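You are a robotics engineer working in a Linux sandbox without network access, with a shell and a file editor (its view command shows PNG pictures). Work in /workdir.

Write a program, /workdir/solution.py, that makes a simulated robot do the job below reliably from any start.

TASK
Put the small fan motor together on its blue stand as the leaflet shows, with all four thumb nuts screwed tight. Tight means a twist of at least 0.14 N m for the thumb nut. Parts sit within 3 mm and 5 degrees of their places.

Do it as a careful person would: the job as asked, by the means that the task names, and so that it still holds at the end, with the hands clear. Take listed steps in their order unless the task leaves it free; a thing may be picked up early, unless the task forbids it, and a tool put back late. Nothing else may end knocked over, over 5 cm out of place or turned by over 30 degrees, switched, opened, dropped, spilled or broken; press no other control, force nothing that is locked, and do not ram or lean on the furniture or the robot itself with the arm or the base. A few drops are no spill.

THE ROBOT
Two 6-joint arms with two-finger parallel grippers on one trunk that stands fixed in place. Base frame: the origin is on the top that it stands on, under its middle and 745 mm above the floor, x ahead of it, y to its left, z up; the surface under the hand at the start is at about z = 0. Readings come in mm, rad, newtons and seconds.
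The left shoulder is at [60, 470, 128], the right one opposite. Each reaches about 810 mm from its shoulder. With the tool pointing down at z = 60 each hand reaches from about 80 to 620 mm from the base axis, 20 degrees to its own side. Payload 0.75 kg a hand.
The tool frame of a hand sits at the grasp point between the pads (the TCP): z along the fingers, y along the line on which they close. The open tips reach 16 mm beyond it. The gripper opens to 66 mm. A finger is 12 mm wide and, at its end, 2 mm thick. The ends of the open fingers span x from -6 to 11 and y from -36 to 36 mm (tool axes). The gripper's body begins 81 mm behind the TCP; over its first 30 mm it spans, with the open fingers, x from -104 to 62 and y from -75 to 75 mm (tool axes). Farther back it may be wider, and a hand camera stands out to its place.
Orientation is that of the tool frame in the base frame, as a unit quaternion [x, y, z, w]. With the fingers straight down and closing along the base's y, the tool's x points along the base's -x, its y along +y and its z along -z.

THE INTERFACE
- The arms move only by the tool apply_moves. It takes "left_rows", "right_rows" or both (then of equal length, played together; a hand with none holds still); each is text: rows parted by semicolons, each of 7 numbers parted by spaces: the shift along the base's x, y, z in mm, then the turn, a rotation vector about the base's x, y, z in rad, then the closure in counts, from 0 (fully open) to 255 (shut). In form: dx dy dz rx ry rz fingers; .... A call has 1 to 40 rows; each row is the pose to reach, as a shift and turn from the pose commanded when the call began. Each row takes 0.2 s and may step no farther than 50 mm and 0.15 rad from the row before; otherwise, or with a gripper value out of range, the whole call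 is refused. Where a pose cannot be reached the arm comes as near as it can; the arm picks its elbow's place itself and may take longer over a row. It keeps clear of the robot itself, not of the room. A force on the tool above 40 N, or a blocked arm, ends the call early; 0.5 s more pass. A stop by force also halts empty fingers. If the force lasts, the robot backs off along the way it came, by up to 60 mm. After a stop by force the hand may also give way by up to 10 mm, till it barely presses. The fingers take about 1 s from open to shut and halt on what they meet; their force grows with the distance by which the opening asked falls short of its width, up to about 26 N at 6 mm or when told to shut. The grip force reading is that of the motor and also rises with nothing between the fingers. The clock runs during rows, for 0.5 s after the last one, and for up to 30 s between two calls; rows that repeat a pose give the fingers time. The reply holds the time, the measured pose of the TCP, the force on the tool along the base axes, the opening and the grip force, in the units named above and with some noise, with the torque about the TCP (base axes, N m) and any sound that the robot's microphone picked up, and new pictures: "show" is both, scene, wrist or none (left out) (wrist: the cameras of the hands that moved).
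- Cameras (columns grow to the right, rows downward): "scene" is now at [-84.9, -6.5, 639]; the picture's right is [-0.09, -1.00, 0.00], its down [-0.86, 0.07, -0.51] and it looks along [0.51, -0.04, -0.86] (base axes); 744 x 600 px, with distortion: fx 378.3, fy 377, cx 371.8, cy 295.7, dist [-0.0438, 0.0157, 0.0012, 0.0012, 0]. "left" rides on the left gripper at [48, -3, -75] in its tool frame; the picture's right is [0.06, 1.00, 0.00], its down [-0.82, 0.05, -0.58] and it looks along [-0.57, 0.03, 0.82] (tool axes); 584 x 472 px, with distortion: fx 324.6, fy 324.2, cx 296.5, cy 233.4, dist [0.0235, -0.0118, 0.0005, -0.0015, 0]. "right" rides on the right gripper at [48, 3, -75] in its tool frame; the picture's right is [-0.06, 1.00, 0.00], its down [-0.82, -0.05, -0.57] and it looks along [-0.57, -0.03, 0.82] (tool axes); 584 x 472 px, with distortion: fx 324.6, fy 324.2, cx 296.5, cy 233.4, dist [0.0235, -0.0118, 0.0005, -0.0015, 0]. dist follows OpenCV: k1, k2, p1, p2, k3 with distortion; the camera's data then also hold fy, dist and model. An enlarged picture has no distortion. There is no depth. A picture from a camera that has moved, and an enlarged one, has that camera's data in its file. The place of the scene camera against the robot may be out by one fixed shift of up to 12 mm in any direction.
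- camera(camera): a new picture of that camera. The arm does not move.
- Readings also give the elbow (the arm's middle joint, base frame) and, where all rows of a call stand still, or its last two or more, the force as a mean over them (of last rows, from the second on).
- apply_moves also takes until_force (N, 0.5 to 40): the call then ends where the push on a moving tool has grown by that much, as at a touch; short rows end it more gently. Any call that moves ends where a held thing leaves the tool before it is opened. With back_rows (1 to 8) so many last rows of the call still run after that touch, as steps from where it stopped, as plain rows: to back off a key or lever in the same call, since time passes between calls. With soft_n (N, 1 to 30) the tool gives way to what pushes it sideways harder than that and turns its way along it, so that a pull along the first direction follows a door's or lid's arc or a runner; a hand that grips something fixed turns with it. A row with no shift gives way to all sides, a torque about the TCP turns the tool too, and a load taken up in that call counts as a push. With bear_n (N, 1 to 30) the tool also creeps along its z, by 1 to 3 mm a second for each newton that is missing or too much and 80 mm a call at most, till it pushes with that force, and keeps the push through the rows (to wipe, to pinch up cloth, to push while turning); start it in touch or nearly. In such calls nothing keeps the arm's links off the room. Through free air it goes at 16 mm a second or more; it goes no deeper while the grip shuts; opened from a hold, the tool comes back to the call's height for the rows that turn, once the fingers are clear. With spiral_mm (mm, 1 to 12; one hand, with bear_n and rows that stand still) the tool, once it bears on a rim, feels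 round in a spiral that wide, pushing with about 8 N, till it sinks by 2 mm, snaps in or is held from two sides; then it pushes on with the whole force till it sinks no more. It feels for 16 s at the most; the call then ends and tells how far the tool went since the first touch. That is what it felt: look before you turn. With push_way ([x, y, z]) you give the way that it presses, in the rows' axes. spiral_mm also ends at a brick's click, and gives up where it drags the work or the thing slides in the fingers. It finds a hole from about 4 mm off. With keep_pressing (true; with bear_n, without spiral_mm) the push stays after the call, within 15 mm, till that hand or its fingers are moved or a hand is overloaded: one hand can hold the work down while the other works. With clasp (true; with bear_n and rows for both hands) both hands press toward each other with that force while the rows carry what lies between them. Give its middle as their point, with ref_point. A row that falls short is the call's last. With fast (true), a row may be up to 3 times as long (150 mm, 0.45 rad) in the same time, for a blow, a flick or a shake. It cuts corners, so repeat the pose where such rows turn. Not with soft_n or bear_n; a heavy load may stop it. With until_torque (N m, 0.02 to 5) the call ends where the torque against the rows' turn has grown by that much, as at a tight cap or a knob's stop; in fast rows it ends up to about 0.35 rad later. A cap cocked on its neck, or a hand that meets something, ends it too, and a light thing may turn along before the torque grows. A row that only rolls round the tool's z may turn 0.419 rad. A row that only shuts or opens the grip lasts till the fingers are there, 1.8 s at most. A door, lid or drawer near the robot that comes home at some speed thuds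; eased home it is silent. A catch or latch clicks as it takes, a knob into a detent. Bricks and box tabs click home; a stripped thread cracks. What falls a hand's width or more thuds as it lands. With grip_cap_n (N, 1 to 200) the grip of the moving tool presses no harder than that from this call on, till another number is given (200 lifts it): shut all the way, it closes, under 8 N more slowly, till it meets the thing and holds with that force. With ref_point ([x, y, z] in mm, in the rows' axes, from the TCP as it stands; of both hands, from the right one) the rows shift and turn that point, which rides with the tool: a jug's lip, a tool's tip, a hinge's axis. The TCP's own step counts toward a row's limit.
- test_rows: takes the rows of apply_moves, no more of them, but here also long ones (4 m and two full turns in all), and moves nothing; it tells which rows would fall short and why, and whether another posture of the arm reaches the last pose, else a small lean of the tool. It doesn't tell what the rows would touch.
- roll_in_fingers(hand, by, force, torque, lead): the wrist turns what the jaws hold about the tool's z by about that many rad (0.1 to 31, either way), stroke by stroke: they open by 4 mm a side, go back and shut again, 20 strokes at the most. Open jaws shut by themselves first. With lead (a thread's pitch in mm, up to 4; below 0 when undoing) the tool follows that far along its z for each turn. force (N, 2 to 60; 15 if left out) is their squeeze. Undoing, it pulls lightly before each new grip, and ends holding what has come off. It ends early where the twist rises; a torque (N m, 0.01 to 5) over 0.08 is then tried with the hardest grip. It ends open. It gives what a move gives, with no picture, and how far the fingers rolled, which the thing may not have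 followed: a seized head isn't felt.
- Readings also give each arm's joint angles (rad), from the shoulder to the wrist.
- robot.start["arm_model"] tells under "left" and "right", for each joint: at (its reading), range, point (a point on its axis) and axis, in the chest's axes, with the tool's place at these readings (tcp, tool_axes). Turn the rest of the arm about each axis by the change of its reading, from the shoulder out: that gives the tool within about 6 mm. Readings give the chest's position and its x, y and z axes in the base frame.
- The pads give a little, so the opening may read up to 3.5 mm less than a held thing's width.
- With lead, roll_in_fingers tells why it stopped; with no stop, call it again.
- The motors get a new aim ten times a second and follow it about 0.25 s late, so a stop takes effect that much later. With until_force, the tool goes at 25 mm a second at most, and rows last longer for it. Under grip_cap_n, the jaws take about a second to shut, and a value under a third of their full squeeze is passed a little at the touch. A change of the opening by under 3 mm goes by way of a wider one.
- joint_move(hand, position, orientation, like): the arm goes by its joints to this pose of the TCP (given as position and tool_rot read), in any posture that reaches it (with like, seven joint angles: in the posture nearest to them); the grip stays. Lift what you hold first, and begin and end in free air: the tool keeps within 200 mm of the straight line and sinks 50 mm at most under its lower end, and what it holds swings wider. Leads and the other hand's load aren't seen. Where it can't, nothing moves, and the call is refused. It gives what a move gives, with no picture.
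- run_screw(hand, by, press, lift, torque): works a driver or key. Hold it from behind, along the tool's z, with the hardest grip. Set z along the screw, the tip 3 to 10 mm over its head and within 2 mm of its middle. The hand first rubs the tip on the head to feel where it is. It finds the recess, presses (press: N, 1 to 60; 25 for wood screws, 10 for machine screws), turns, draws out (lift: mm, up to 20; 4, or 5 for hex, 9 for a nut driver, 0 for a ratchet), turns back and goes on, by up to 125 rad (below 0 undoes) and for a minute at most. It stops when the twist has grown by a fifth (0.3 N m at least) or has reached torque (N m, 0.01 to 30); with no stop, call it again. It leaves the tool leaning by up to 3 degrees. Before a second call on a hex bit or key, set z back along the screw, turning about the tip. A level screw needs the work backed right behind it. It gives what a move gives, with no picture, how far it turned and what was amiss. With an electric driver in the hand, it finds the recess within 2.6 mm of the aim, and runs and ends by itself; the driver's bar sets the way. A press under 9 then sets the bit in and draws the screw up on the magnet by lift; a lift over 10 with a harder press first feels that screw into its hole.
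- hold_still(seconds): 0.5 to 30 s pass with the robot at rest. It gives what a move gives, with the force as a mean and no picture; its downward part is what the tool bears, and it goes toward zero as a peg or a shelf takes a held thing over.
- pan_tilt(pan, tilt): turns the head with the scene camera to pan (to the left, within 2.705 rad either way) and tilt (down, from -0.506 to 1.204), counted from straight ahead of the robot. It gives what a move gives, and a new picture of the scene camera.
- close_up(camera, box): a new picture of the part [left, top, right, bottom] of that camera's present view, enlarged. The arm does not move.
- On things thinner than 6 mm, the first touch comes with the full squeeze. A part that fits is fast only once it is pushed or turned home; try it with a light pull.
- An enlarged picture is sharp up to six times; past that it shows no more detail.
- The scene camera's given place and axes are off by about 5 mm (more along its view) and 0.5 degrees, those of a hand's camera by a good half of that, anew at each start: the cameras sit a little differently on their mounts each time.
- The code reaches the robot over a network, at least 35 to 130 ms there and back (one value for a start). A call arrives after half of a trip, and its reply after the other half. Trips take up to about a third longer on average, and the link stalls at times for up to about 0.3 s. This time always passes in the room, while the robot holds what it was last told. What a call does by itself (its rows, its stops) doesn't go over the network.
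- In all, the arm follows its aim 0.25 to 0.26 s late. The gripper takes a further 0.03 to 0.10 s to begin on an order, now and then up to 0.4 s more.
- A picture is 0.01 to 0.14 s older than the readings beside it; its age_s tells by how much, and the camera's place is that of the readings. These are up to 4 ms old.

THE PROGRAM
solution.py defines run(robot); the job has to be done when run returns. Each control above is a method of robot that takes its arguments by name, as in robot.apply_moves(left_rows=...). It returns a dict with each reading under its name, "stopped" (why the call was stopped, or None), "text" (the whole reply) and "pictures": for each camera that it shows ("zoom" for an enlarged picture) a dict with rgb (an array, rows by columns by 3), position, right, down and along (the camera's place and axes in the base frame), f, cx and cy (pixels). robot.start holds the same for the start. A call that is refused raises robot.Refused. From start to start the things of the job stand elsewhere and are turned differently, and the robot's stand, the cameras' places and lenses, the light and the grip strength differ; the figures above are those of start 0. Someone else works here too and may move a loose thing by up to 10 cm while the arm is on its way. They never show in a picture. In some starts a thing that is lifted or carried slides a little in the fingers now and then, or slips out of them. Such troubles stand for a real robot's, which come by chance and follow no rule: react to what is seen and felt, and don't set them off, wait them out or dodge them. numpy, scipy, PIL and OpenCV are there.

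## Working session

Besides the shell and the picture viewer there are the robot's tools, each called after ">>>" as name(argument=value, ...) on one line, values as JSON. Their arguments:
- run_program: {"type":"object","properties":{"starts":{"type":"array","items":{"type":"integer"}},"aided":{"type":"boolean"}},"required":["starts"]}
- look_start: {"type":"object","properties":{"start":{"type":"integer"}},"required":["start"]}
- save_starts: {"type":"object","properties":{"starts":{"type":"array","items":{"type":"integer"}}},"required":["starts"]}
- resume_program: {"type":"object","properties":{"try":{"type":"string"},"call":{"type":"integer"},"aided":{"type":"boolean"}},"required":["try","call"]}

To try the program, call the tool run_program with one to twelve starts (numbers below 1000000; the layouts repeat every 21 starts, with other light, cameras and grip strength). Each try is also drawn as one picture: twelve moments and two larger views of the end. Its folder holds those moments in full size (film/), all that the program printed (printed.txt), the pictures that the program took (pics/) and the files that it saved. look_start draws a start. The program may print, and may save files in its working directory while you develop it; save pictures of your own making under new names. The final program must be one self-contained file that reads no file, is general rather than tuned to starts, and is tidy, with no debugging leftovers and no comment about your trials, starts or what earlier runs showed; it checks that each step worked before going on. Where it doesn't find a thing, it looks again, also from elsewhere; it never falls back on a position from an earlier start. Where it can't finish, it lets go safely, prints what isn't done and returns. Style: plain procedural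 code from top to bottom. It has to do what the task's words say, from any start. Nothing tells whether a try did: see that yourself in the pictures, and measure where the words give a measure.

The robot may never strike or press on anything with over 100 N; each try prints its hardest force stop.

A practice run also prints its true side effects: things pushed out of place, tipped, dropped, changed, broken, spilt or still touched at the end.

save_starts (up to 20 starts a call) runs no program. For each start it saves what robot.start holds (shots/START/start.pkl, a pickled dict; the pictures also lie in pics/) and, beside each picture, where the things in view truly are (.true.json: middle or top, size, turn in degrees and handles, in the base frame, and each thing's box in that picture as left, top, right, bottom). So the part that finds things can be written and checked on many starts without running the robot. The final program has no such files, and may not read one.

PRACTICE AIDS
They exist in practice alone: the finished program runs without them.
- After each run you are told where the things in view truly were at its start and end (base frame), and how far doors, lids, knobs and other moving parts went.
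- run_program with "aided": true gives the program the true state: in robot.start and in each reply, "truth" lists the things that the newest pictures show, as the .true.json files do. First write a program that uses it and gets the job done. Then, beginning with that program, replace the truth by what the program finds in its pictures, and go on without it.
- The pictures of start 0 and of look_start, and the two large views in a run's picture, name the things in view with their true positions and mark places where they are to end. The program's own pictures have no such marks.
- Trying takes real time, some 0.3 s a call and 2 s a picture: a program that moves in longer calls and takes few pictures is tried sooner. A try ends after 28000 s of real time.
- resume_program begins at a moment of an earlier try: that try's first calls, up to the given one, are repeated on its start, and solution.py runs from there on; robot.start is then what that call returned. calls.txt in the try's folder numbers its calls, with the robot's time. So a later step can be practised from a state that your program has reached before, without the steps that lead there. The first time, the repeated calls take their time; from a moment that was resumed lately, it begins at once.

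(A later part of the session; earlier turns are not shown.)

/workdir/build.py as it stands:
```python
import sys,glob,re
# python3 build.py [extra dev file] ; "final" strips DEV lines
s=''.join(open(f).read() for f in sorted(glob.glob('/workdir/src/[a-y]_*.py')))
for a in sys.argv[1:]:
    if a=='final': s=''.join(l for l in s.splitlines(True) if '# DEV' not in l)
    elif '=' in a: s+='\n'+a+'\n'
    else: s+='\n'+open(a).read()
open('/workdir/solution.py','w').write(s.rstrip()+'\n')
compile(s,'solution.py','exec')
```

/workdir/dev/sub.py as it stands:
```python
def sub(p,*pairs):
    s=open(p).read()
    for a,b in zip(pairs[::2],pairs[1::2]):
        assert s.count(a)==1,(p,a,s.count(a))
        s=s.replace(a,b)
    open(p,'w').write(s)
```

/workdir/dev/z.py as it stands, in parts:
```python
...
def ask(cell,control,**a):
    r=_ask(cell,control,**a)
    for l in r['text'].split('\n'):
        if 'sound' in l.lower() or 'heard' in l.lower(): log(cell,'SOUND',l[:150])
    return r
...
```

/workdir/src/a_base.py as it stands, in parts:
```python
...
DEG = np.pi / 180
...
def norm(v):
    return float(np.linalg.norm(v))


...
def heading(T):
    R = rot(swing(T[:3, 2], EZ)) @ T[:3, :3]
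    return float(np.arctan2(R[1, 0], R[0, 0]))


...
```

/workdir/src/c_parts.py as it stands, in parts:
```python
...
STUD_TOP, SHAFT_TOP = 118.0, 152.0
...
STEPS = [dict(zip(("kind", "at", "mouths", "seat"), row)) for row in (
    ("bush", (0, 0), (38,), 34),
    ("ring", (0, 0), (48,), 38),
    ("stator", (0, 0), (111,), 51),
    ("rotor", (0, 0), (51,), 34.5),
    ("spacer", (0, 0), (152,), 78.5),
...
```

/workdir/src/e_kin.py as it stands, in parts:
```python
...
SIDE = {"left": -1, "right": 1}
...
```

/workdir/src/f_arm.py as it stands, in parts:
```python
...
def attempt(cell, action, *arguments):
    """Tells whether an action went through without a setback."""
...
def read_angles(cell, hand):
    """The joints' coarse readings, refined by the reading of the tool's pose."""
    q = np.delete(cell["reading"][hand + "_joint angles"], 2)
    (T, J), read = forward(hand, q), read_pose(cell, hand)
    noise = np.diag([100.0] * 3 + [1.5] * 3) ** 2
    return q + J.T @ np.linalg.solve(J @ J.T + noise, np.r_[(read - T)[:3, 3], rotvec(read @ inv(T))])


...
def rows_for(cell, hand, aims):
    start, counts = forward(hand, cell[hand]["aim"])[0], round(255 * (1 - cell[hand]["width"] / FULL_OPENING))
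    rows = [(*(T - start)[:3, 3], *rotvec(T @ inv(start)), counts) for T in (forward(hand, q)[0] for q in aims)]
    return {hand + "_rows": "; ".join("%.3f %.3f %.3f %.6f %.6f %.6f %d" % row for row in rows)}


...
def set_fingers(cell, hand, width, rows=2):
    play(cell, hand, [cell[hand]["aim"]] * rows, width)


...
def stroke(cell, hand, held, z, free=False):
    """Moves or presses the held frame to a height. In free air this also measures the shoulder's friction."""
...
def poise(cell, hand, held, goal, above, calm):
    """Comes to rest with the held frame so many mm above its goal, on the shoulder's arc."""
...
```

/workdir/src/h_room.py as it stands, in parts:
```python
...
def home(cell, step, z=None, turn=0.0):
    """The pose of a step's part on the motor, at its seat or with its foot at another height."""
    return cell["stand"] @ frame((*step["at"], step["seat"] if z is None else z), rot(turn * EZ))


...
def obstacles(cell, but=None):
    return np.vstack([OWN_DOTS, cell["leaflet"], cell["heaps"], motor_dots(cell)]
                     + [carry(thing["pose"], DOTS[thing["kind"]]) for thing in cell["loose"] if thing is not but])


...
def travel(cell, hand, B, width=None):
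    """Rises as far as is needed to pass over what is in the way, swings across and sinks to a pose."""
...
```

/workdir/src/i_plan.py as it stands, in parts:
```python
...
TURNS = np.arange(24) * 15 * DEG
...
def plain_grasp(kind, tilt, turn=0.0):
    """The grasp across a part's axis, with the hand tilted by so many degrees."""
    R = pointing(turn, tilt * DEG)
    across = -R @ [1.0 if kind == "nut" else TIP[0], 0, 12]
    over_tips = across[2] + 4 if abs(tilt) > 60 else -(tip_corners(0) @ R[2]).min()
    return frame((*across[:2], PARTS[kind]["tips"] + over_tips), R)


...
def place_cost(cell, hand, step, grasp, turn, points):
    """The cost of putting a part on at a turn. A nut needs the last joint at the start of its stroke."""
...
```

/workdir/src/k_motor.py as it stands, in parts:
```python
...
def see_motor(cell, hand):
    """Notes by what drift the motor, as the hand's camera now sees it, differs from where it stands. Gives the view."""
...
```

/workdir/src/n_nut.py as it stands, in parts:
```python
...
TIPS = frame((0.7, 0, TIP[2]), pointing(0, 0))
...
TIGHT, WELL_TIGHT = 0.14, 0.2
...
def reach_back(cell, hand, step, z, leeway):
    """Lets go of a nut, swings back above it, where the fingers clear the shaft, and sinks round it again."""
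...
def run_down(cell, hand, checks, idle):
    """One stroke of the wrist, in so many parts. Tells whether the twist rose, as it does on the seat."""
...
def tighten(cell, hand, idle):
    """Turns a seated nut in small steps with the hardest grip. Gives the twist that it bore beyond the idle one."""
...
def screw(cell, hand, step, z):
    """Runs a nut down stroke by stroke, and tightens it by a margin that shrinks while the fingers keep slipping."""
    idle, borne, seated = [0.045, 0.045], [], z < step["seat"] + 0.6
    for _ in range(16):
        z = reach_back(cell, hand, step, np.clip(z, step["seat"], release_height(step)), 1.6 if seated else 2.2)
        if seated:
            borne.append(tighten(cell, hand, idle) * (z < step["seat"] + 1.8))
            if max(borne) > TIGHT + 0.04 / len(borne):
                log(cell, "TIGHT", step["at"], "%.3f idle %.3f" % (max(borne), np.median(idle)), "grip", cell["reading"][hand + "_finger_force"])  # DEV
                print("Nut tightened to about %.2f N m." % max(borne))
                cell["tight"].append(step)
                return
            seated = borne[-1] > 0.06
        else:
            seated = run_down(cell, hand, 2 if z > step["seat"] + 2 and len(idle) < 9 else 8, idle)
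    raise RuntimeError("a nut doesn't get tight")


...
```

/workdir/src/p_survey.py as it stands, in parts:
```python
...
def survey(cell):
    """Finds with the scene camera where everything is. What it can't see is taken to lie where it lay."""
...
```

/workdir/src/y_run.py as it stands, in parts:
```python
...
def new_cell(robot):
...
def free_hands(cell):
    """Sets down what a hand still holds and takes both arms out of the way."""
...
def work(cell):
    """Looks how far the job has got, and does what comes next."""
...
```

```bash
cd /workdir && W=125 ./lg 045 133 1598 1650 "motor|nut|run|steady|round" | sed 's/CALL //'; echo; W=125 ./lg 045 307 1985 2003 "motor|nut|run|steady|round"| sed 's/CALL //'; echo;  W=125 ./lg 045 375 1764 1783 "motor|nut|run|steady|round"| sed 's/CALL //'
```

```text
1600.1 relax r [-0.5 -1. 147.3] lag [1 6 -8 -1 4 -3] F [-2 -2 -1] w 18 q 0.60 -2.7 S 0.65 [-0.2 0.1 0.3] [0. 0. -0.]
1602.2 stroke r [0.1 -0. 131.6] lag [1 17 -20 -1 16 -2] F [2 3 1] w 18 q 0.61 -2.7 S 0.64 [-0.2 0. 0.3] [-0. 0. -0.]
1602.2 poise short -5.2 drag 0.60 q [1. 0.8 0.6 0. 1.7 -2.7]
1602.2 held nut w 18.5 0.65 0.64 0.60 0.60 [0.1 0.1 -0.1] [-0. 0. -0.]
1606.3 steady r [1.6 1.8 133.8] lag [1 2 15 1 -9 1] F [-4 -6 -2] w 18 q 0.58 -2.6 S 0.64 [-0.2 0. 0.3] [0. 0. -0.]
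1609.4 steady r [-0.9 -0.8 127.5] lag [0 -1 1 0 6 -1] F [5 6 5] w 19 q 0.59 -2.6 S 0.63 [0.1 -0.2 0.2] [-0. 0. -0.3]
1612.5 steady r [-0.6 -0.6 127.5] lag [0 -5 7 2 -5 0] F [-2 -2 -1] w 19 q 0.59 -2.6 S 0.63 [-0.1 -0.2 0.4] [-0. 0.1 -0.2
1614.5 stroke r [0.2 -0.5 127.3] lag [0 26 5 2 0 0] F [-4 -5 6] w 19 q 0.59 -2.6 S 0.63 [0.1 -0.4 0.3] [-0. 0. -0.5]
1614.5 ENTER nut 118 try 0 depth 2.4 [24.8 -23.9 115.6] [-3.3 -4.1] F [-4.0, -5.4, 6.3]
1618.2 roll_t r [0.4 0.2 124.7] lag [1 24 -1 2 7 7] F [-3 -4 4] w 18 q 0.59 2.8 S 0.63 [0.1 -0.4 0.4] [0. 0. -0.5]
1619.5 ease r [0.4 0.2 124.7] lag [1 2 -2 0 -3 -3] F [-4 -6 -4] w 18 q 0.59 2.8 S 0.62 [0.1 -0.4 0.4] [-0. 0. -0.5]
1621.5 set_fi r [0.4 0.1 126.9] lag [1 3 3 0 -7 -3] F [-3 -6 -2] w 25 q 0.59 2.8 S 0.62 [0.2 -0.4 0.4] [0. -0. -0.5]
1623.5 stroke r [0.9 0.2 134.1] lag [1 -19 0 1 -2 -3] F [0 2 -1] w 25 q 0.59 2.8 S 0.63 [0.1 -0.4 0.4] [0. 0. -0.5]
1625.4 stroke r [0.7 0.6 143.4] lag [0 -11 -6 2 5 -4] F [6 8 2] w 25 q 0.60 2.8 S 0.64 [0.1 -0.4 0.4] [0. -0. -0.5]
1629.1 roll_t r [1.5 0.2 148.2] lag [0 -7 3 3 0 -7] F [0 0 1] w 25 q 0.59 -2.8 S 0.64 [0.1 -0.4 0.4] [0. 0. -0.5]
1632.9 steady r [0.1 -1.8 149.1] lag [0 -6 6 4 -5 0] F [-3 -3 -2] w 25 q 0.58 -2.8 S 0.64 [0.1 -0.4 0.4] [0. 0. -0.5]
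1635.0 stroke r [0.5 -0.5 122.7] lag [0 4 11 1 -7 0] F [-4 -6 -2] w 25 q 0.58 -2.8 S 0.63 [0.1 -0.4 0.4] [-0. 0. -0.5]
1637.1 stroke r [0.1 -0.8 136.5] lag [0 -10 -8 1 7 0] F [5 8 2] w 25 q 0.60 -2.8 S 0.63 [0.1 -0.4 0.4] [-0. 0. -0.5]
1638.2 roll_t r [0.1 -0.9 136.7] lag [0 -9 -9 2 7 0] F [5 7 2] w 25 q 0.60 -2.8 S 0.63 [0.1 -0.4 0.4] [-0. 0. -0.5]
1641.2 stroke r [0.2 -0.7 131.2] lag [0 12 -2 2 2 0] F [-5 -5 -2] w 25 q 0.59 -2.8 S 0.63 [0.1 -0.4 0.4] [-0. 0. -0.5]
1643.2 set_fi r [0.2 -0.4 131.3] lag [-1 10 1 2 1 -1] F [0 -1 3] w 19 q 0.59 -2.8 S 0.63 [0.1 -0.4 0.4] [-0. 0. -0.5]
1645.4 roll_t r [0.1 -0.5 131. ] lag [0 10 0 1 7 7] F [4 4 3] w 19 q 0.59 -0.0 S 0.63 [0.1 -0.4 0.4] [0. 0.1 -0.5]
1647.8 roll_t r [0.4 -0.1 130.4] lag [0 9 0 4 3 4] F [-2 -3 -1] w 18 q 0.59 2.8 S 0.63 [0.1 -0.5 0.4] [-0. 0.1 -0.5]
1649.1 ease r [0.4 -0.1 130.3] lag [1 0 -8 0 -1 -1] F [2 3 6] w 18 q 0.59 2.8 S 0.63 [0.1 -0.4 0.3] [-0. 0.1 -0.5]

1987.5 stroke r [-0.7 -2.4 126. ] lag [2 10 1 0 -4 3] F [-5 -8 -2] w 26 q 0.56 -2.8 S 0.61 [-0.1 -0.4 0.4] [-0.1 -0. -0.
1989.6 set_fi r [-1.6 -1.7 126. ] lag [0 10 1 -1 -3 3] F [-1 -1 3] w 19 q 0.56 -2.8 S 0.61 [-0.1 -0.4 0.3] [-0.1 0. -0.4
1991.0 roll_t r [-2. -0.4 125.6] lag [-3 6 7 0 -2 14] F [0 2 2] w 19 q 0.55 -2.1 S 0.59 [-0. -0.4 0.2] [-0. -0. -0.4]
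1992.4 roll_t r [-1.6 0.6 125.5] lag [-4 6 6 0 5 10] F [2 5 2] w 19 q 0.56 -1.4 S 0.62 [-0.1 -0.4 0.3] [-0. 0.1 -0.3]
1993.9 roll_t r [-0.1 0.7 125.5] lag [-2 5 9 2 10 14] F [2 3 1] w 19 q 0.55 -0.7 S 0.60 [0.2 -0.7 0.3] [-0.1 -0.1 -0.6]
1995.3 roll_t r [0.8 0.2 125.5] lag [0 4 10 3 10 10] F [2 2 0] w 19 q 0.55 -0.0 S 0.60 [0.3 -0.7 0.3] [-0.1 -0. -0.6]
1996.7 roll_t r [1.1 -0.9 125.2] lag [2 2 13 5 4 9] F [5 5 5] w 19 q 0.55 0.7 S 0.61 [0.3 -0.7 0.3] [-0. -0. -0.7]
1998.1 roll_t r [-0.4 -1. 124.9] lag [2 2 12 0 -2 21] F [3 5 6] w 19 q 0.55 1.4 S 0.61 [0.2 -0.7 0.3] [-0.1 -0. -0.7]
1999.5 ease r [-0.4 -1. 124.9] lag [1 -1 -15 0 1 -5] F [1 2 -2] w 19 q 0.55 1.4 S 0.60 [0.3 -0.7 0.3] [-0. -0. -0.7]
2001.3 set_fi r [-0.4 -0.8 125.6] lag [1 0 -13 0 0 2] F [-1 -2 -1] w 26 q 0.55 1.4 S 0.60 [0.3 -0.7 0.3] [-0. -0.1 -0.7]

1770.2 held nut w 18.7 0.58 0.57 0.61 0.61 [-0.1 -0. -0.1] [-0. 2.2 0. ]
1773.2 follow r [0.4 0.4 143.7] lag [-3 16 -8 6 7 -2] F [-2 -5 -1] w 19 q 0.70 -2.7 S 0.68 [-0.1 -0.2 0.2] [-0.1 0. 0. ]
1776.5 relax r [-0.2 -1.6 148.3] lag [0 6 -2 3 0 2] F [-2 -2 0] w 19 q 0.63 -2.7 S 0.68 [-0. -0.1 0.1] [-0. -0.1 -0. ]
1778.7 stroke r [-0.1 -0.7 132.1] lag [0 22 -9 1 6 1] F [0 0 2] w 19 q 0.64 -2.7 S 0.66 [-0.1 -0.2 0.1] [-0.1 0.1 -0. ]
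1778.7 poise short -3.8 drag 0.81 q [1. 0.7 0.6 0. 1.7 -2.7]
1778.7 held nut w 18.7 0.66 0.65 0.60 0.61 [-0. 0. 0.2] [-0. -0. -0.]
```

```bash
cd /workdir; ls -d runs/034*; ls -lt dev/x*.py; cat dev/x3.py; cat dev/tw.py | head -30
```

```text
runs/034_start126
runs/034_start142
-rw-r--r-- 1 agent agent 1013 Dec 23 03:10 dev/x5.py
-rw-r--r-- 1 agent agent  990 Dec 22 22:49 dev/x4.py
-rw-r--r-- 1 agent agent 1857 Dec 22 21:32 dev/x3.py
-rw-r--r-- 1 agent agent 2047 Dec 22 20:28 dev/x1.py
-rw-r--r-- 1 agent agent  818 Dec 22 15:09 dev/x2.py
-rw-r--r-- 1 agent agent 7775 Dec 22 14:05 dev/x0.py
def run(robot):
    cell=new_cell(robot)
    work(cell);free_hands(cell);survey(cell)
    def nuts(tag):
        r=robot.camera(camera='scene');T=r['truth']+robot.camera(camera=H[0])['truth']
        print('NUT',tag,set((tuple(t['centre']),t['yaw']) for t in T if (t['name']=='thumb nut' and t['centre'][2]>100) or 'stand' in t['name']),flush=True)
    H=['left']
    def until(hand,tq,step,n):
        aims=[cell[hand]['aim']+np.r_[0,0,0,0,0,SIDE[hand]*step*k] for k in range(1,n+1)]
        r=ask(cell,'apply_moves',**rows_for(cell,hand,aims),until_torque=tq)
        cell[hand]['aim']=read_angles(cell,hand) if r['stopped'] else aims[-1]
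        print('UNTIL',tq,(r['stopped'] or '')[:18],'at %.3f'%(SIDE[hand]*cell[hand]['aim'][5]),opening(cell,hand),flush=True)
        return bool(r['stopped'])
    global screw
    def screw(cell,hand,step,z):
        H[0]=hand;idle=[.045,.045];seated=False
        while not seated:
            z=reach_back(cell,hand,step,np.clip(z,110,115.7),2.2)
            if z>111.6: run_down(cell,hand,2,idle)
            else:
                set_fingers(cell,hand,13)
                for _ in range(4):
                    seated=seated or until(hand,0.05,.035,40)
        def stair(tqs):
            for tq in tqs:
                attempt(cell,reach_back,hand,step,110,1.6);nuts('');set_fingers(cell,hand,0)
                until(hand,tq,.012,40) or until(hand,tq,.012,40)
        stair((0.05,0.08,0.11))
        for _ in range(2):
            attempt(cell,reach_back,hand,step,110,1.6);nuts('');print('MINE %.3f'%tighten(cell,hand,idle))
        stair((0.14,0.16,0.18,0.2,0.22,0.18,0.2))
        attempt(cell,reach_back,hand,step,110,1.6);nuts('')
        cell['tight'].append(step)
    for _ in range(4):
        if not cell['tight']: attempt(cell,do_step,STEPS[-2:-1]);free_hands(cell);survey(cell)
    print(' '*3000)
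import sys
for s in sys.argv[2:]:
    row=[]
    for l in open('runs/%s_start%s/printed.txt'%(sys.argv[1],s)):
        w=l.split()
        if len(w)>3 and w[1]=='tighten':
            if w[2]=='-2.76' and row: print(s,*row);row=[]
            row.append('%d'%(100*float(w[4])+.5));wd=w[-1]
        if len(w)>3 and w[1]=='TIGHT': print(s,*row,'|',*w[4:],'w',wd);row=[]
```

```bash
cd /workdir && for s in 126 142; do echo == $s; grep -E "^(NUT|UNTIL|MINE)|TROUBLE" runs/034_start$s/printed.txt | grep -v "UNTIL 0.05  at" | cut -c1-110 | sed -E 's/\(\([0-9., ]*68.0\), -?[0-9.]*\),? ?//' | head -34 | paste -sd' ' | sed 's/NUT/\nNUT/g'; grep "  tighten" runs/034_start$s/printed.txt | awk '{printf "%d ", $5*100+.5} END{print ""}'; done; python3 dev/tw.py 045 122
```

```text
== 126
UNTIL 0.05 stopped in row 38  at 1.281 18.6  245.6 TROUBLE the right arm doesn't get to its place reach_back>steady 
NUT  {((329.0, -4.0, 130.0), 66.0)}  269.8 TROUBLE stopped in row 5 (right hand): the force on the tool passed its limit at 57 N (the readings are 
NUT  {((329.0, -4.0, 130.0), 66.0)} UNTIL 0.08  at -1.386 0.1 UNTIL 0.08  at -0.906 0.1  454.9 TROUBLE the fingers don't get round a nut reach_back 
NUT  {((329.0, -4.0, 130.0), 66.0)} UNTIL 0.11  at -2.485 0.1 UNTIL 0.11  at -2.005 0.1  639.6 TROUBLE the fingers don't get round a nut reach_back 
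NUT  {((329.0, -4.0, 130.0), 66.0)} MINE 0.000  807.6 TROUBLE the fingers don't get round a nut reach_back 
NUT  {((329.0, -4.0, 130.0), 66.0)} MINE 0.000 
NUT  {((329.0, -4.0, 130.0), 66.0)} UNTIL 0.14 stopped in row 14  at -2.761 18.8 
NUT  {((329.0, -4.0, 130.0), 59.0), } UNTIL 0.16 stopped in row 13  at -2.688 19.1  925.8 TROUBLE the fingers don't get round a nut reach_back 
NUT  {((329.0, -4.0, 130.0), 56.0)} UNTIL 0.18  at -2.320 18.8 UNTIL 0.18  at -1.840 18.9  999.5 TROUBLE the fingers don't get round a nut reach_back 
NUT  {((329.0, -4.0, 130.0), 54.0), } UNTIL 0.2  at -2.320 18.9 UNTIL 0.2  at -1.840 19.2 
NUT  {((329.0, -4.0, 130.0), 53.0), } UNTIL 0.22  at -2.320 19.0 UNTIL 0.22  at -1.840 19.3 
NUT  {((329.0, -4.0, 130.0), 51.0)} UNTIL 0.18 stopped in row 20  at -2.606 18.7
-1 0 
== 142
UNTIL 0.05 stopped in row 32  at 1.097 19.1 
NUT  {((278.0, 47.0, 130.0), 173.0)} UNTIL 0.05 stopped in row 3 ( at -2.795 18.6  563.4 TROUBLE the fingers don't get round a nut reach_back 
NUT  {((278.0, 47.0, 130.0), 173.0)} UNTIL 0.08 stopped in row 4 ( at -2.783 18.4 
NUT  {((278.0, 47.0, 130.0), 173.0)} UNTIL 0.11 stopped in row 13  at -2.678 18.8 
NUT  {((278.0, 47.0, 130.0), 170.0)} MINE 0.184 
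NUT  {((278.0, 47.0, 130.0), 161.0)} MINE 0.188 
NUT  {((277.0, 47.0, 130.0), 159.0)} UNTIL 0.14 stopped in row 4 ( at -2.793 19.1 
NUT  {((277.0, 47.0, 130.0), 159.0)} UNTIL 0.16 stopped in row 32  at -2.452 19.0 
NUT  {((277.0, 48.0, 130.0), 159.0)} UNTIL 0.18 stopped in row 37  at -2.410 18.8 
NUT  {((277.0, 48.0, 130.0), 159.0)} UNTIL 0.2 stopped in row 33  at -2.440 19.1 
NUT  {((277.0, 48.0, 130.0), 158.0)} UNTIL 0.22  at -2.320 18.8 UNTIL 0.22  at -1.840 18.2 
NUT  {((276.0, 48.0, 130.0), 153.0), } UNTIL 0.18  at -2.320 18.8 UNTIL 0.18  at -1.840 18.6 
NUT  {((276.0, 49.0, 130.0), 152.0), } UNTIL 0.2 stopped in row 34  at -2.346 19.0 
NUT  {((276.0, 49.0, 130.0), 152.0), }
10 13 13 16 16 17 19 18 18 18 17 12 18 14 9 12 7 7 7 11 14 14 16 11 11 8 8 11 10 18 18 19 19 20 16 16 13 10 10 6 8 7 10 18 
122 1 1 -1 4 1 0 -1 2 -2 1 -1 4 1 2 0 3 1 0 0 3 3 1
122 5 3 3 5 10 11 5 12 15 16 12 16 18 16 12 18 16 7 16 12 10 4
122 15 15 14 18 12 12 13 10 8 7 3 7 4 7 9 19 18 18 14 11 9 13 | 0.170 idle 0.045 grip 21.8 w 19.2
122 5 1 5 5 8 9 9 9 10 14 16 15 15 19 16 15 15 11 11 1 -1 4
122 11 16 16 15 14 15 13 0 6 7 9 12 15 14 8 | 0.163 idle 0.060 grip 22.0 w 17.8
122 0 0 6 7 12 18 16 10 13 8 11 7 6 2 0 -3 1 6 11 18 19 16
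122 7 -2 2 0 3 7 11 17 18 17 11 10 7 6 4 5 -5 2 7 11 9 11
122 8 8 4 2 1 4 10 14 16 21 13 15 14 14 0 3 8 | 0.160 idle 0.067 grip 21.7 w 17.9
122 5 1 4 8 11 14 14 14 14 13 15 14 16 14 10 7 9 4 5 4 0 3
122 16 11 13 9 5 6 3 1 0 5 10 17 16 14 11 14 16 12 15 1 1 5
122 14 13 18 17 14 12 2 3 4 6 10 12 14 -3 -6 | 0.155 idle 0.067 grip 22.5 w 17.6
```

```bash
cd /workdir && python3 - <<'E'
import sys; sys.path.insert(0,'dev')
from sub import sub
sub('src/n_nut.py','TIGHT + 0.04 / len(borne)','TIGHT + 0.055 / len(borne)','for _ in range(16):','for _ in range(18):')
E
cat > dev/x6.py <<'E'
def run(robot):
    cell=new_cell(robot)
    work(cell);free_hands(cell);survey(cell)
    def yaw(hand,step):
        T=robot.camera(camera=hand)['truth']+robot.camera(camera='scene')['truth'];p=home(cell,step,120)[:3,3]
        T=[t for t in T if t['name']=='thumb nut' and norm(t['centre']-p)<15]
        return (T[0]['yaw'],round(float(heading(cell[hand]['drift'])/DEG),1)) if T else None
    def until(hand,tq,step,n):
        aims=[cell[hand]['aim']+np.r_[0,0,0,0,0,SIDE[hand]*step*k] for k in range(1,n+1)]
        r=ask(cell,'apply_moves',**rows_for(cell,hand,aims),until_torque=tq)
        cell[hand]['aim']=read_angles(cell,hand) if r['stopped'] else aims[-1]
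        return bool(r['stopped'])
    global screw
    def screw(cell,hand,step,z):
        idle=[.045,.045];seated=False
        while not seated:
            z=reach_back(cell,hand,step,np.clip(z,110,115.7),2.2)
            if z>111.6: run_down(cell,hand,2,idle)
            else:
                set_fingers(cell,hand,13)
                for _ in range(4):
                    seated=seated or until(hand,0.05,.035,40)
        def again(tag):
            reach_back(cell,hand,step,110,1.9);print('NUT',step['at'],tag,yaw(hand,step),flush=True)
        def stop_at(tq):
            set_fingers(cell,hand,0);g=cell['reading'][hand+'_finger_force']
            again('until %.2f %s grip %.0f'%(tq,until(hand,tq,.012,40) or until(hand,tq,.012,40),g))
        again('seated');stop_at(0.11);borne=[]
        while not borne or max(borne)<TIGHT+0.055/len(borne) and len(borne)<7:
            borne.append(tighten(cell,hand,idle));again('mine %.3f'%borne[-1])
        stop_at(0.14);stop_at(0.15)
        cell['tight'].append(step)
    for _ in range(6):
        steps=[s for s in STEPS[9:] if s not in cell['tight']]
        if len(steps)>1: attempt(cell,do_step,steps);attempt(cell,free_hands);attempt(cell,survey)
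    print(' '*3000)
E
python3 build.py dev/z.py dev/x6.py MAXT=99
```

```text
(no output)
```

>>> run_program(starts=[122,210,355,347], aided=true)

```text
start 122: the program ran to its end; ended at 1351 s after 687 calls; force stops 0; side effects: none; picture: runs/046_start122/film.png
truly, at the start (base frame, mm): bronze bush middle [310.0, 210.0, 16.0], turned -63.0 degrees; felt oil ring middle [357.0, 339.0, 14.0], turned 106.0 degrees; bronze bush middle [106.0, 52.0, 7.0], turned -25.0 degrees; felt oil ring middle [360.0, 187.0, 14.0], turned -149.0 degrees; copper wound stator middle [242.0, 183.0, 26.0], turned 30.0 degrees; rotor middle [450.0, -140.0, 68.0], turned 164.0 degrees; shaft spacer middle [253.0, 409.0, 5.0], turned -124.0 degrees; end bell middle [360.0, 443.0, 9.0], turned -175.0 degrees; round vented cover middle [337.0, -242.0, 20.0], turned -76.0 degrees; thumb nut middle [378.0, -65.0, 20.0], turned 13.0 degrees; thumb nut middle [428.0, -217.0, 20.0], turned 124.0 degrees; thumb nut middle [263.0, 51.0, 20.0], turned -118.0 degrees; thumb nut middle [267.0, 3.0, 20.0], turned -133.0 degrees; motor stand middle [353.0, 70.0, 68.0], turned -90.0 degrees; motor parts board middle [363.0, 70.0, 13.0], turned -90.0 degrees; motor leaflet middle [624.0, -23.0, 133.0], turned -88.0 degrees
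truly, at the end (base frame, mm): bronze bush middle [310.0, 210.0, 16.0], turned -63.0 degrees; felt oil ring middle [357.0, 339.0, 14.0], turned 106.0 degrees; bronze bush middle [106.0, 52.0, 7.0], turned -25.0 degrees; felt oil ring middle [360.0, 187.0, 14.0], turned -149.0 degrees; copper wound stator middle [242.0, 183.0, 26.0], turned 30.0 degrees; rotor middle [450.0, -140.0, 68.0], turned 164.0 degrees; shaft spacer middle [253.0, 409.0, 5.0], turned -124.0 degrees; end bell middle [360.0, 443.0, 9.0], turned -175.0 degrees; round vented cover middle [337.0, -244.0, 19.0], turned -76.0 degrees; thumb nut middle [378.0, -65.0, 20.0], turned 13.0 degrees; thumb nut middle [428.0, -217.0, 20.0], turned 124.0 degrees; thumb nut middle [263.0, 51.0, 20.0], turned -118.0 degrees; thumb nut middle [329.0, 94.0, 130.0], turned -30.0 degrees; yellow t-shirt middle [311.0, 608.0, 32.0], its own corners (two of the hem, then the upper outer ends) [[290.0, 665.0, 1.0], [337.0, 615.0, 1.0], [301.0, 502.0, 4.0], [275.0, 580.0, 1.0]], the middle of its top edge [278.0, 593.0, 59.0], 18% lying open

start 210: the program ran to its end; ended at 1315 s after 674 calls; force stops 0; side effects: none; picture: runs/046_start210/film.png
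truly, at the start (base frame, mm): bronze bush middle [421.0, 113.0, 16.0], turned 125.0 degrees; felt oil ring middle [482.0, 20.0, 14.0], turned -1.0 degrees; bronze bush middle [459.0, 61.0, 16.0], turned 116.0 degrees; felt oil ring middle [261.0, 268.0, 14.0], turned -4.0 degrees; copper wound stator middle [278.0, 175.0, 26.0], turned 3.0 degrees; rotor middle [178.0, -207.0, 59.0], turned 99.0 degrees; shaft spacer middle [452.0, 359.0, 5.0], turned 79.0 degrees; end bell middle [101.0, 72.0, 9.0], turned 11.0 degrees; round vented cover middle [479.0, -285.0, 19.0], turned -72.0 degrees; thumb nut middle [275.0, 90.0, 20.0], turned 87.0 degrees; thumb nut middle [489.0, -110.0, 20.0], turned 100.0 degrees; thumb nut middle [292.0, -235.0, 20.0], turned -117.0 degrees; thumb nut middle [446.0, -29.0, 20.0], turned 162.0 degrees; motor stand middle [353.0, 20.0, 68.0], turned -90.0 degrees; motor parts board middle [363.0, 20.0, 13.0], turned -90.0 degrees; motor leaflet middle [621.0, 17.0, 133.0], turned -93.0 degrees
truly, at the end (base frame, mm): bronze bush middle [421.0, 113.0, 16.0], turned 125.0 degrees; felt oil ring middle [482.0, 20.0, 14.0], turned -1.0 degrees; bronze bush middle [459.0, 61.0, 16.0], turned 116.0 degrees; felt oil ring middle [261.0, 268.0, 14.0], turned -4.0 degrees; copper wound stator middle [278.0, 175.0, 26.0], turned 3.0 degrees; rotor middle [178.0, -207.0, 59.0], turned 99.0 degrees; shaft spacer middle [452.0, 359.0, 5.0], turned 79.0 degrees; end bell middle [101.0, 72.0, 9.0], turned 11.0 degrees; round vented cover middle [479.0, -286.0, 19.0], turned -71.0 degrees; thumb nut middle [329.0, 43.0, 130.0], turned -179.0 degrees; thumb nut middle [489.0, -110.0, 20.0], turned 100.0 degrees; thumb nut middle [292.0, -235.0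, 20.0], turned -117.0 degrees; thumb nut middle [446.0, -29.0, 20.0], turned 162.0 degrees; yellow t-shirt middle [311.0, 558.0, 32.0], its own corners (two of the hem, then the upper outer ends) [[290.0, 615.0, 1.0], [337.0, 565.0, 1.0], [301.0, 452.0, 4.0], [275.0, 530.0, 1.0]], the middle of its top edge [278.0, 543.0, 59.0], 18% lying open

start 355: the program ran to its end; ended at 1331 s after 679 calls; force stops 0; side effects: none; picture: runs/046_start355/film.png
truly, at the start (base frame, mm): bronze bush middle [434.0, 236.0, 16.0], turned -167.0 degrees; felt oil ring middle [356.0, 245.0, 14.0], turned -114.0 degrees; bronze bush middle [368.0, -28.0, 16.0], turned 175.0 degrees; felt oil ring middle [237.0, 386.0, 10.0], turned 29.0 degrees; copper wound stator middle [546.0, 346.0, 17.0], turned 99.0 degrees; rotor middle [431.0, -129.0, 68.0], turned 75.0 degrees; shaft spacer middle [220.0, 189.0, 8.0], turned 125.0 degrees; end bell middle [260.0, 286.0, 18.0], turned -127.0 degrees; round vented cover middle [396.0, -257.0, 18.0], turned -108.0 degrees; thumb nut middle [544.0, -232.0, 11.0], turned -24.0 degrees; thumb nut middle [195.0, 30.0, 11.0], turned -136.0 degrees; thumb nut middle [269.0, -218.0, 20.0], turned -57.0 degrees; thumb nut middle [244.0, 96.0, 20.0], turned -27.0 degrees; motor stand middle [353.0, 70.0, 68.0], turned -90.0 degrees; motor parts board middle [363.0, 70.0, 13.0], turned -90.0 degrees; motor leaflet middle [611.0, 76.0, 133.0], turned -90.0 degrees
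truly, at the end (base frame, mm): bronze bush middle [434.0, 236.0, 16.0], turned -167.0 degrees; felt oil ring middle [356.0, 245.0, 14.0], turned -114.0 degrees; bronze bush middle [368.0, -28.0, 16.0], turned 175.0 degrees; felt oil ring middle [238.0, 384.0, 12.0], turned 30.0 degrees; copper wound stator middle [546.0, 346.0, 17.0], turned 99.0 degrees; rotor middle [431.0, -129.0, 68.0], turned 75.0 degrees; shaft spacer middle [220.0, 190.0, 8.0], turned 127.0 degrees; end bell middle [260.0, 286.0, 18.0], turned -128.0 degrees; round vented cover middle [396.0, -258.0, 18.0], turned -109.0 degrees; thumb nut middle [544.0, -232.0, 11.0], turned -24.0 degrees; thumb nut middle [329.0, 94.0, 130.0], turned 50.0 degrees; thumb nut middle [269.0, -218.0, 20.0], turned -57.0 degrees; thumb nut middle [244.0, 96.0, 20.0], turned -27.0 degrees; yellow t-shirt middle [311.0, 608.0, 32.0], its own corners (two of the hem, then the upper outer ends) [[290.0, 665.0, 1.0], [337.0, 615.0, 1.0], [301.0, 502.0, 4.0], [275.0, 580.0, 1.0]], the middle of its top edge [278.0, 593.0, 59.0], 18% lying open

start 347: the program ran to its end; ended at 1346 s after 704 calls; force stops 0; side effects: none; picture: runs/046_start347/film.png
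truly, at the start (base frame, mm): bronze bush middle [179.0, 163.0, 7.0], turned 151.0 degrees; felt oil ring middle [255.0, 190.0, 14.0], turned -166.0 degrees; bronze bush middle [233.0, 238.0, 16.0], turned 6.0 degrees; felt oil ring middle [246.0, -58.0, 14.0], turned 10.0 degrees; copper wound stator middle [419.0, 307.0, 26.0], turned -92.0 degrees; rotor middle [231.0, 49.0, 68.0], turned -4.0 degrees; shaft spacer middle [399.0, 199.0, 14.0], turned 28.0 degrees; end bell middle [242.0, 389.0, 9.0], turned -83.0 degrees; round vented cover middle [424.0, -308.0, 19.0], turned 93.0 degrees; thumb nut middle [310.0, -272.0, 20.0], turned -158.0 degrees; thumb nut middle [459.0, 91.0, 20.0], turned 153.0 degrees; thumb nut middle [285.0, -229.0, 20.0], turned -30.0 degrees; thumb nut middle [176.0, -33.0, 11.0], turned 75.0 degrees; motor stand middle [353.0, 20.0, 68.0], turned -90.0 degrees; motor parts board middle [363.0, 20.0, 13.0], turned -90.0 degrees; motor leaflet middle [631.0, -15.0, 133.0], turned -89.0 degrees
truly, at the end (base frame, mm): bronze bush middle [179.0, 163.0, 7.0], turned 151.0 degrees; felt oil ring middle [255.0, 190.0, 14.0], turned -166.0 degrees; bronze bush middle [233.0, 238.0, 16.0], turned 6.0 degrees; felt oil ring middle [246.0, -58.0, 14.0], turned 10.0 degrees; copper wound stator middle [419.0, 307.0, 26.0], turned -92.0 degrees; rotor middle [231.0, 49.0, 68.0], turned -4.0 degrees; shaft spacer middle [399.0, 199.0, 14.0], turned 28.0 degrees; end bell middle [242.0, 389.0, 9.0], turned -83.0 degrees; round vented cover middle [424.0, -308.0, 19.0], turned 93.0 degrees; thumb nut middle [310.0, -272.0, 20.0], turned -158.0 degrees; thumb nut middle [459.0, 91.0, 20.0], turned 153.0 degrees; thumb nut middle [285.0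, -229.0, 20.0], turned -30.0 degrees; thumb nut middle [329.0, 44.0, 130.0], turned -100.0 degrees; yellow t-shirt middle [311.0, 558.0, 32.0], its own corners (two of the hem, then the upper outer ends) [[290.0, 615.0, 1.0], [337.0, 565.0, 1.0], [301.0, 452.0, 4.0], [275.0, 530.0, 1.0]], the middle of its top edge [278.0, 543.0, 59.0], 18% lying open; green shorts middle [600.0, 515.0, 31.0], its own corners (two of the hem, then the upper outer ends) [[638.0, 484.0, 1.0], [675.0, 581.0, 2.0], [484.0, 580.0, 2.0], [559.0, 461.0, 2.0]], the middle of its top edge [500.0, 428.0, 1.0], 22% lying open
```

```bash
cd /workdir; for s in 122 210 355 347; do echo == $s; grep -E "^NUT|TROUBLE|CHECK" runs/046_start$s/printed.txt | cut -c1-100 | sed -E 's/NUT \([-0-9., ]*\) //' | paste -sd'|' | sed 's/|seated/\nseated/g'; done; sed -n '/^def check_begun/,/^def /p' src/p_survey.py
```

```text
== 122
  EMPTY   5.6 CHECK bush 0.17 [-0.   0.   3.6] lean 0.1 lacking 2|  EMPTY  57.2 CHECK bush 0.12 [-0.   0.  -0.7] lean 0.1 lacking 2| 439.4 TROUBLE the fingers don't get round a nut do_step>put_on>screw>again>reach_back| 445.4 CHECK nut 0.68 [-0.   0.1 -0. ] lean 0.4 lacking 4| 622.6 TROUBLE the fingers don't get round a nut do_step>resume_nut>screw>reach_back| 628.6 CHECK nut 0.66 [-0.  0.  0.] lean 0.4 lacking 4| 799.8 TROUBLE the fingers don't get round a nut do_step>resume_nut>screw>reach_back| 805.7 CHECK nut 0.65 [-0.  0.  0.] lean 0.4 lacking 4| 981.5 TROUBLE the fingers don't get round a nut do_step>resume_nut>screw>reach_back| 987.5 CHECK nut 0.67 [-0.  0. -0.] lean 0.4 lacking 4|1157.8 TROUBLE the fingers don't get round a nut do_step>resume_nut>screw>reach_back|1163.8 CHECK nut 0.67 [-0.   0.1 -0. ] lean 0.4 lacking 4|1342.9 TROUBLE the fingers don't get round a nut do_step>resume_nut>screw>reach_back|1348.9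 CHECK nut 0.67 [-0.  0. -0.] lean 0.4 lacking 4
== 210
  EMPTY   5.7 CHECK bush 0.15 [-0.   0.   3.9] lean 0.1 lacking 2|  EMPTY  57.5 CHECK bush 0.15 [-0.   0.   3.9] lean 0.1 lacking 2| 477.4 TROUBLE the fingers don't get round a nut do_step>put_on>screw>again>reach_back| 483.2 CHECK nut 0.64 [-0.   0.  -0.3] lean 0.5 lacking 4| 664.4 TROUBLE the fingers don't get round a nut do_step>resume_nut>screw>reach_back| 670.4 CHECK nut 0.62 [-0.  -0.  -0.2] lean 0.5 lacking 4| 848.8 TROUBLE the fingers don't get round a nut do_step>resume_nut>screw>reach_back| 854.8 CHECK nut 0.62 [-0.  -0.  -0.2] lean 0.5 lacking 4|1038.0 TROUBLE the fingers don't get round a nut do_step>resume_nut>screw>reach_back|1044.0 CHECK nut 0.63 [-0.  -0.  -0.3] lean 0.5 lacking 4|1225.4 TROUBLE the fingers don't get round a nut do_step>resume_nut>screw>reach_back|1231.3 CHECK nut 0.66 [-0.   0.  -0.3] lean 0.5 lacking 4|1306.7 TROUBLE the fingers don't get round a nut do_step>resume_nut>screw>again>reach_back|1312.6 CHECK nut 0.64 [-0.  -0.  -0.3] lean 0.5 lacking 4
== 355
  EMPTY   4.7 CHECK bush 0.12 [-0.  -0.  -0.9] lean 0.1 lacking 2|  EMPTY  55.6 CHECK bush 0.13 [-0.  -0.  -0.9] lean 0.1 lacking 2| 439.5 TROUBLE the fingers don't get round a nut do_step>put_on>screw>again>reach_back| 445.5 CHECK nut 0.64 [-0.   0.  -0.1] lean 0.3 lacking 4| 621.9 TROUBLE the fingers don't get round a nut do_step>resume_nut>screw>reach_back| 627.9 CHECK nut 0.66 [-0.   0.  -0.1] lean 0.3 lacking 4| 781.1 TROUBLE the fingers don't get round a nut do_step>resume_nut>screw>reach_back| 787.0 CHECK nut 0.63 [-0.   0.  -0.1] lean 0.3 lacking 4| 961.6 TROUBLE the fingers don't get round a nut do_step>resume_nut>screw>reach_back| 967.5 CHECK nut 0.65 [-0.   0.  -0.1] lean 0.3 lacking 4|1142.5 TROUBLE the fingers don't get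 round a nut do_step>resume_nut>screw>reach_back|1148.5 CHECK nut 0.63 [-0.   0.  -0.1] lean 0.3 lacking 4|1323.0 TROUBLE the fingers don't get round a nut do_step>resume_nut>screw>reach_back|1329.0 CHECK nut 0.64 [-0.   0.  -0.1] lean 0.3 lacking 4
== 347
  EMPTY   5.2 CHECK bush 0.11 [-0.   0.  -0.3] lean 0.0 lacking 2|  EMPTY  57.9 CHECK bush 0.12 [-0.   0.  -0.3] lean 0.0 lacking 2| 439.0 TROUBLE the fingers don't get round a nut do_step>put_on>screw>again>reach_back| 445.0 CHECK nut 0.64 [-0.  -0.  -0.4] lean 0.6 lacking 4| 616.4 TROUBLE the fingers don't get round a nut do_step>resume_nut>screw>reach_back| 622.3 CHECK nut 0.63 [-0.  -0.  -0.4] lean 0.4 lacking 4| 794.6 TROUBLE the fingers don't get round a nut do_step>resume_nut>screw>reach_back| 800.6 CHECK nut 0.63 [-0.  -0.  -0.4] lean 0.4 lacking 4| 976.5 TROUBLE the fingers don't get round a nut do_step>resume_nut>screw>reach_back| 982.4 CHECK nut 0.62 [-0.  -0.  -0.3] lean 0.4 lacking 4|1157.7 TROUBLE the fingers don't get round a nut do_step>resume_nut>screw>reach_back|1163.7 CHECK nut 0.62 [-0.  -0.  -0.4] lean 0.3 lacking 4|1338.7 TROUBLE the fingers don't get round a nut do_step>resume_nut>screw>reach_back|1344.6 CHECK nut 0.61 [-0.   0.  -0.2] lean 0.5 lacking 4
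def check_begun(cell, view):
    """Looks whether the part that was last brought to the motor is home, or is stuck on the way."""
    step = cell["begun"]
    kind, seen = step["kind"], (frame(), 0.0)
    view = behind_motor(cell, view)
    for z in np.arange(step["seat"], step["mouths"][0] + 3, 2.5):
        T = home(cell, step, z)
        found = fit(SHAPES[kind], T, [view], belief(T, (0.15, 0.15, 1), 0.01), COARSE[3:])
        seen = found if found[1] > seen[1] + 0.03 else seen
    T, agreement = seen
    draw(cell, view, SHAPES[kind], T, "check")  # DEV
    log(cell, "CHECK", kind, "%.2f" % agreement, (T - home(cell, step))[:3, 3], "lean %.1f" % (lean(T) / DEG), "lacking", lacking(cell, kind))  # DEV
    if agreement < 0.38:
        cell["begun"] = None
    elif is_home(cell, step, T):
        cell["fitted"].append(step)
        cell["begun"] = None
    else:
        cell["loose"].append({"kind": kind, "pose": T, "on motor": True})


def portrait(cell, view):
```

```bash
cd /workdir && W=120 ./lg 046 122 225 530 "motor|lying|held|SURVEY|run" | cut -c1-110; grep -h "poise" runs/046_start122/printed.txt | tail -5
```

```text
 239.8 nut 0.64 [-0.1 -0.1] z 110.7 in hand [1.3 -0.8 25.6]
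 239.8 steady 0 [0.8 -0.1] [-1.6 -0.6 0. ]
 242.1 round nut short -1.1 [-0.3 -0.1]
 282.3 nut 0.67 [-0. -0.] z 110.3 in hand [-1.8 -1.5 41.7]
 308.0 steady 9 [5.9 -4.8] [-4.2 -4. -0.4]
 311.6 round nut short 8.1 [-5.3 4.2]
 314.2 nut 0.55 [-0.1 -0.1] z 109.8 in hand [6.2 -4.3 22.1]
 340.0 steady 9 [4.6 -4.2] [-4.1 -3.8 -0.2]
 343.6 round nut short 8.6 [-4.9 4.1]
 346.2 nut 0.55 [-0.1 -0.1] z 109.7 in hand [6.4 -3.8 22.1]
 372.0 steady 9 [4.9 -4. ] [-4. -3.8 0.2]
 375.6 round nut short 8.5 [-5.1 4.2]
 378.2 nut 0.57 [-0.1 -0.1] z 109.8 in hand [6.5 -4.4 22. ]
 403.9 steady 9 [4.2 -5. ] [-4.1 -3.6 -0.1]
 405.7 round nut short -6.8 [-4.2 4.8]
 410.1 nut 0.57 [-0. -0.1] z 109.7 in hand [7.7 -3.3 24.2]
 435.8 steady 9 [5.8 -4.1] [-4. -4. 0.2]
 439.4 round nut short 8.6 [-5.4 4. ]
 439.4 TROUBLE the fingers don't get round a nut do_step>put_on>screw>again>reach_back
 439.4 travel left to [250. 430. 300.] room 59 z 178
 445.4 STAND 0.79 [-0. 0.1 -0. ] -0.1
 445.4 CHECK nut 0.68 [-0. 0.1 -0. ] lean 0.4 lacking 4
 445.4 travel left to [338.8 84.7 198.9] room 59 z 199
 462.4 poise short 0.0 drag 0.69 q [0.9 0.3 1.3 0. 1.4 2.5]
 467.2 nut 0.59 [0.1 -0. ] z 110.3 in hand [-1.6 -0.8 21.6]
 493.0 steady 9 [4.2 -5.1] [-2.8 -4.9 -1. ]
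 494.8 round nut short 1.3 [-4.3 4.5]
 497.4 nut 0.59 [-0. -0.1] z 109.8 in hand [7. -3.7 22.1]
 523.2 steady 9 [5.3 -3.8] [-2.9 -4.8 0.1]
 526.8 round nut short -1.6 [-4.6 5.5]
 529.6 nut 0.61 [-0.1 -0.1] z 109.8 in hand [7.3 -3. 22.3]
 462.4 poise short 0.0 drag 0.69 bias [  3.8  -9.9  16.  -11.5 -16.   -0.3] q [0.9 0.3 1.3 0.  1.4 2.5]
 645.2 poise short -1.8 drag 0.62 bias [  4.   -9.2  16.  -11.1 -16.    1. ] q [0.9 0.3 1.3 0.  1.4 2.5]
 822.7 poise short 1.0 drag 0.66 bias [  5.9 -12.   16.  -10.6 -16.    0.7] q [0.9 0.3 1.3 0.  1.4 2.5]
1004.9 poise short -1.3 drag 0.58 bias [  5.4 -11.   16.  -12.7 -16.    0.4] q [0.9 0.3 1.3 0.  1.4 2.5]
1181.0 poise short -0.3 drag 0.58 bias [  4.9 -13.   16.  -11.7 -16.    1.1] q [0.9 0.3 1.3 0.  1.4 2.5]
```

```bash
cd /workdir && sed -n '/^def parking_pose/,$p' src/h_room.py; grep -n "jump(\|aim unsure" src/*.py | cut -c1-140; grep -c joint_move runs/046_start122/calls.txt runs/044_start50[0-3]/calls.txt; grep joint_move runs/046_start122/calls.txt | paste -sd' '; grep -h poise runs/045_start122/printed.txt | tail -12 | cut -c1-90;  grep -h poise runs/046_start122/printed.txt | head -3 | cut -c1-90
```

```text
def parking_pose(hand):
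    return frame((250, -430 * SIDE[hand], 300), pointing(0, 0))


def park(cell, hand):
    if "heaps" not in cell:
        jump(cell, hand, angles_for(cell, hand, parking_pose(hand)))
    elif not cell[hand]["parked"]:
        travel(cell, hand, parking_pose(hand))
    cell[hand]["parked"] = True


src/f_arm.py:76:def jump(cell, hand, q):
src/f_arm.py:82:    cell[hand]["aim"], cell[hand]["aim unsure"] = q, False
src/f_arm.py:89:            cell[each]["aim unsure"] = True
src/f_arm.py:94:        cell[hand]["aim unsure"] = True
src/g_look.py:15:            "aim": read_angles(cell, hand), "aim unsure": True, "parked": False,
src/h_room.py:99:    if arm["aim unsure"]:
src/h_room.py:102:        jump(cell, hand, np.clip(read_angles(cell, hand), LOWEST, HIGHEST))
src/h_room.py:128:        jump(cell, hand, angles_for(cell, hand, parking_pose(hand)))
runs/046_start122/calls.txt:2
runs/044_start500/calls.txt:2
runs/044_start501/calls.txt:4
runs/044_start502/calls.txt:2
runs/044_start503/calls.txt:2
1 2.1 s joint_move 2 4.2 s joint_move
 706.5 poise short 0.5 drag 0.73 bias [ 0.7  0.3 -5.5 -0.9  1.8  1.1] q [ 1.   0.3  1.3 -0
 973.3 poise short 2.0 drag 0.82 bias [-0.2 -2.2 -2.3  1.3  2.5 -3.1] q [1.1 0.4 1.5 0.  1
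 980.8 poise short -1.0 drag 0.78 bias [-0.2 -2.2 -2.3  1.3  2.5 -3.1] q [1.1 0.4 1.5 0.  
1005.8 poise short 0.6 drag 0.81 bias [-0.1  0.3 -2.  -1.  -0.2 -2.3] q [ 1.   0.5  1.  -0
1216.9 poise short -3.5 drag 0.75 bias [ 0.5  0.  -0.8  0.1  2.   0.9] q [ 0.9  0.6  1.2  
1232.7 poise short 0.6 drag 0.77 bias [-0.4 -4.8 -0.5  1.6  0.7  0.8] q [1.3 0.5 1.5 0.  1
1261.0 poise short 0.1 drag 0.82 bias [-0.2 -2.6 -4.1  1.2  1.  -1.8] q [1.3 0.6 1.3 0.  1
1286.3 poise short -0.6 drag 0.80 bias [-0.   2.5 -6.6 -2.2  0.8 -1.5] q [ 0.9  0.5  1.1 -
1607.5 poise short -0.5 drag 0.75 bias [ 0.  -2.3  0.5  0.4  0.6  0.3] q [0.6 0.4 1.6 0.  
1626.7 poise short -1.4 drag 0.70 bias [-0.2 -2.3  1.2  0.6 -1.6 -1.4] q [1.3 0.5 1.5 0.  
1654.7 poise short -2.0 drag 0.75 bias [-0.3 -0.1 -3.   2.4  0.4 -5.3] q [1.3 0.6 1.3 0.  
1678.8 poise short 0.3 drag 0.89 bias [ 1.2 -0.2 -8.6 -0.9  1.5 -2.7] q [ 0.9  0.7  0.8 -0
  78.9 poise short -1.8 drag 0.73 bias [ 0.9  0.5 -3.8 -1.   1.8  0.5] q [1.2 0.6 1.3 0.  
 103.0 poise short -1.8 drag 0.70 bias [-1.  -1.3  2.4  0.9 -1.2  0.2] q [ 1.   0.3  1.3 -
 462.4 poise short 0.0 drag 0.69 bias [  3.8  -9.9  16.  -11.5 -16.   -0.3] q [0.9 0.3 1.3
```

```bash
cd /workdir && python3 - <<'E'
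import sys; sys.path.insert(0,'dev')
from sub import sub
sub('dev/x6.py','''        def again(tag):
''','''        def again(tag):
            if cell[hand]['aim unsure']:
                set_fingers(cell,hand,26,3)
                grasp,points=plain_grasp('nut',0),obstacles(cell)
                turn=min((place_cost(cell,hand,step,grasp,t,points),t) for t in TURNS)[1]
                stroke(cell,hand,TIPS,150)
                travel(cell,hand,home(cell,step,SHAFT_TOP+10,turn)@grasp,25);see_motor(cell,hand)
                poise(cell,hand,TIPS,cell[hand]['drift']@home(cell,step,124,turn),14,True)
''','''else aims[-1]
''','''else aims[-1]
        cell[hand]['aim unsure']|=bool(r['stopped'])
''','for _ in range(6):','for _ in range(4):')
E
python3 build.py dev/z.py dev/x6.py MAXT=99
```

```text
(no output)
```

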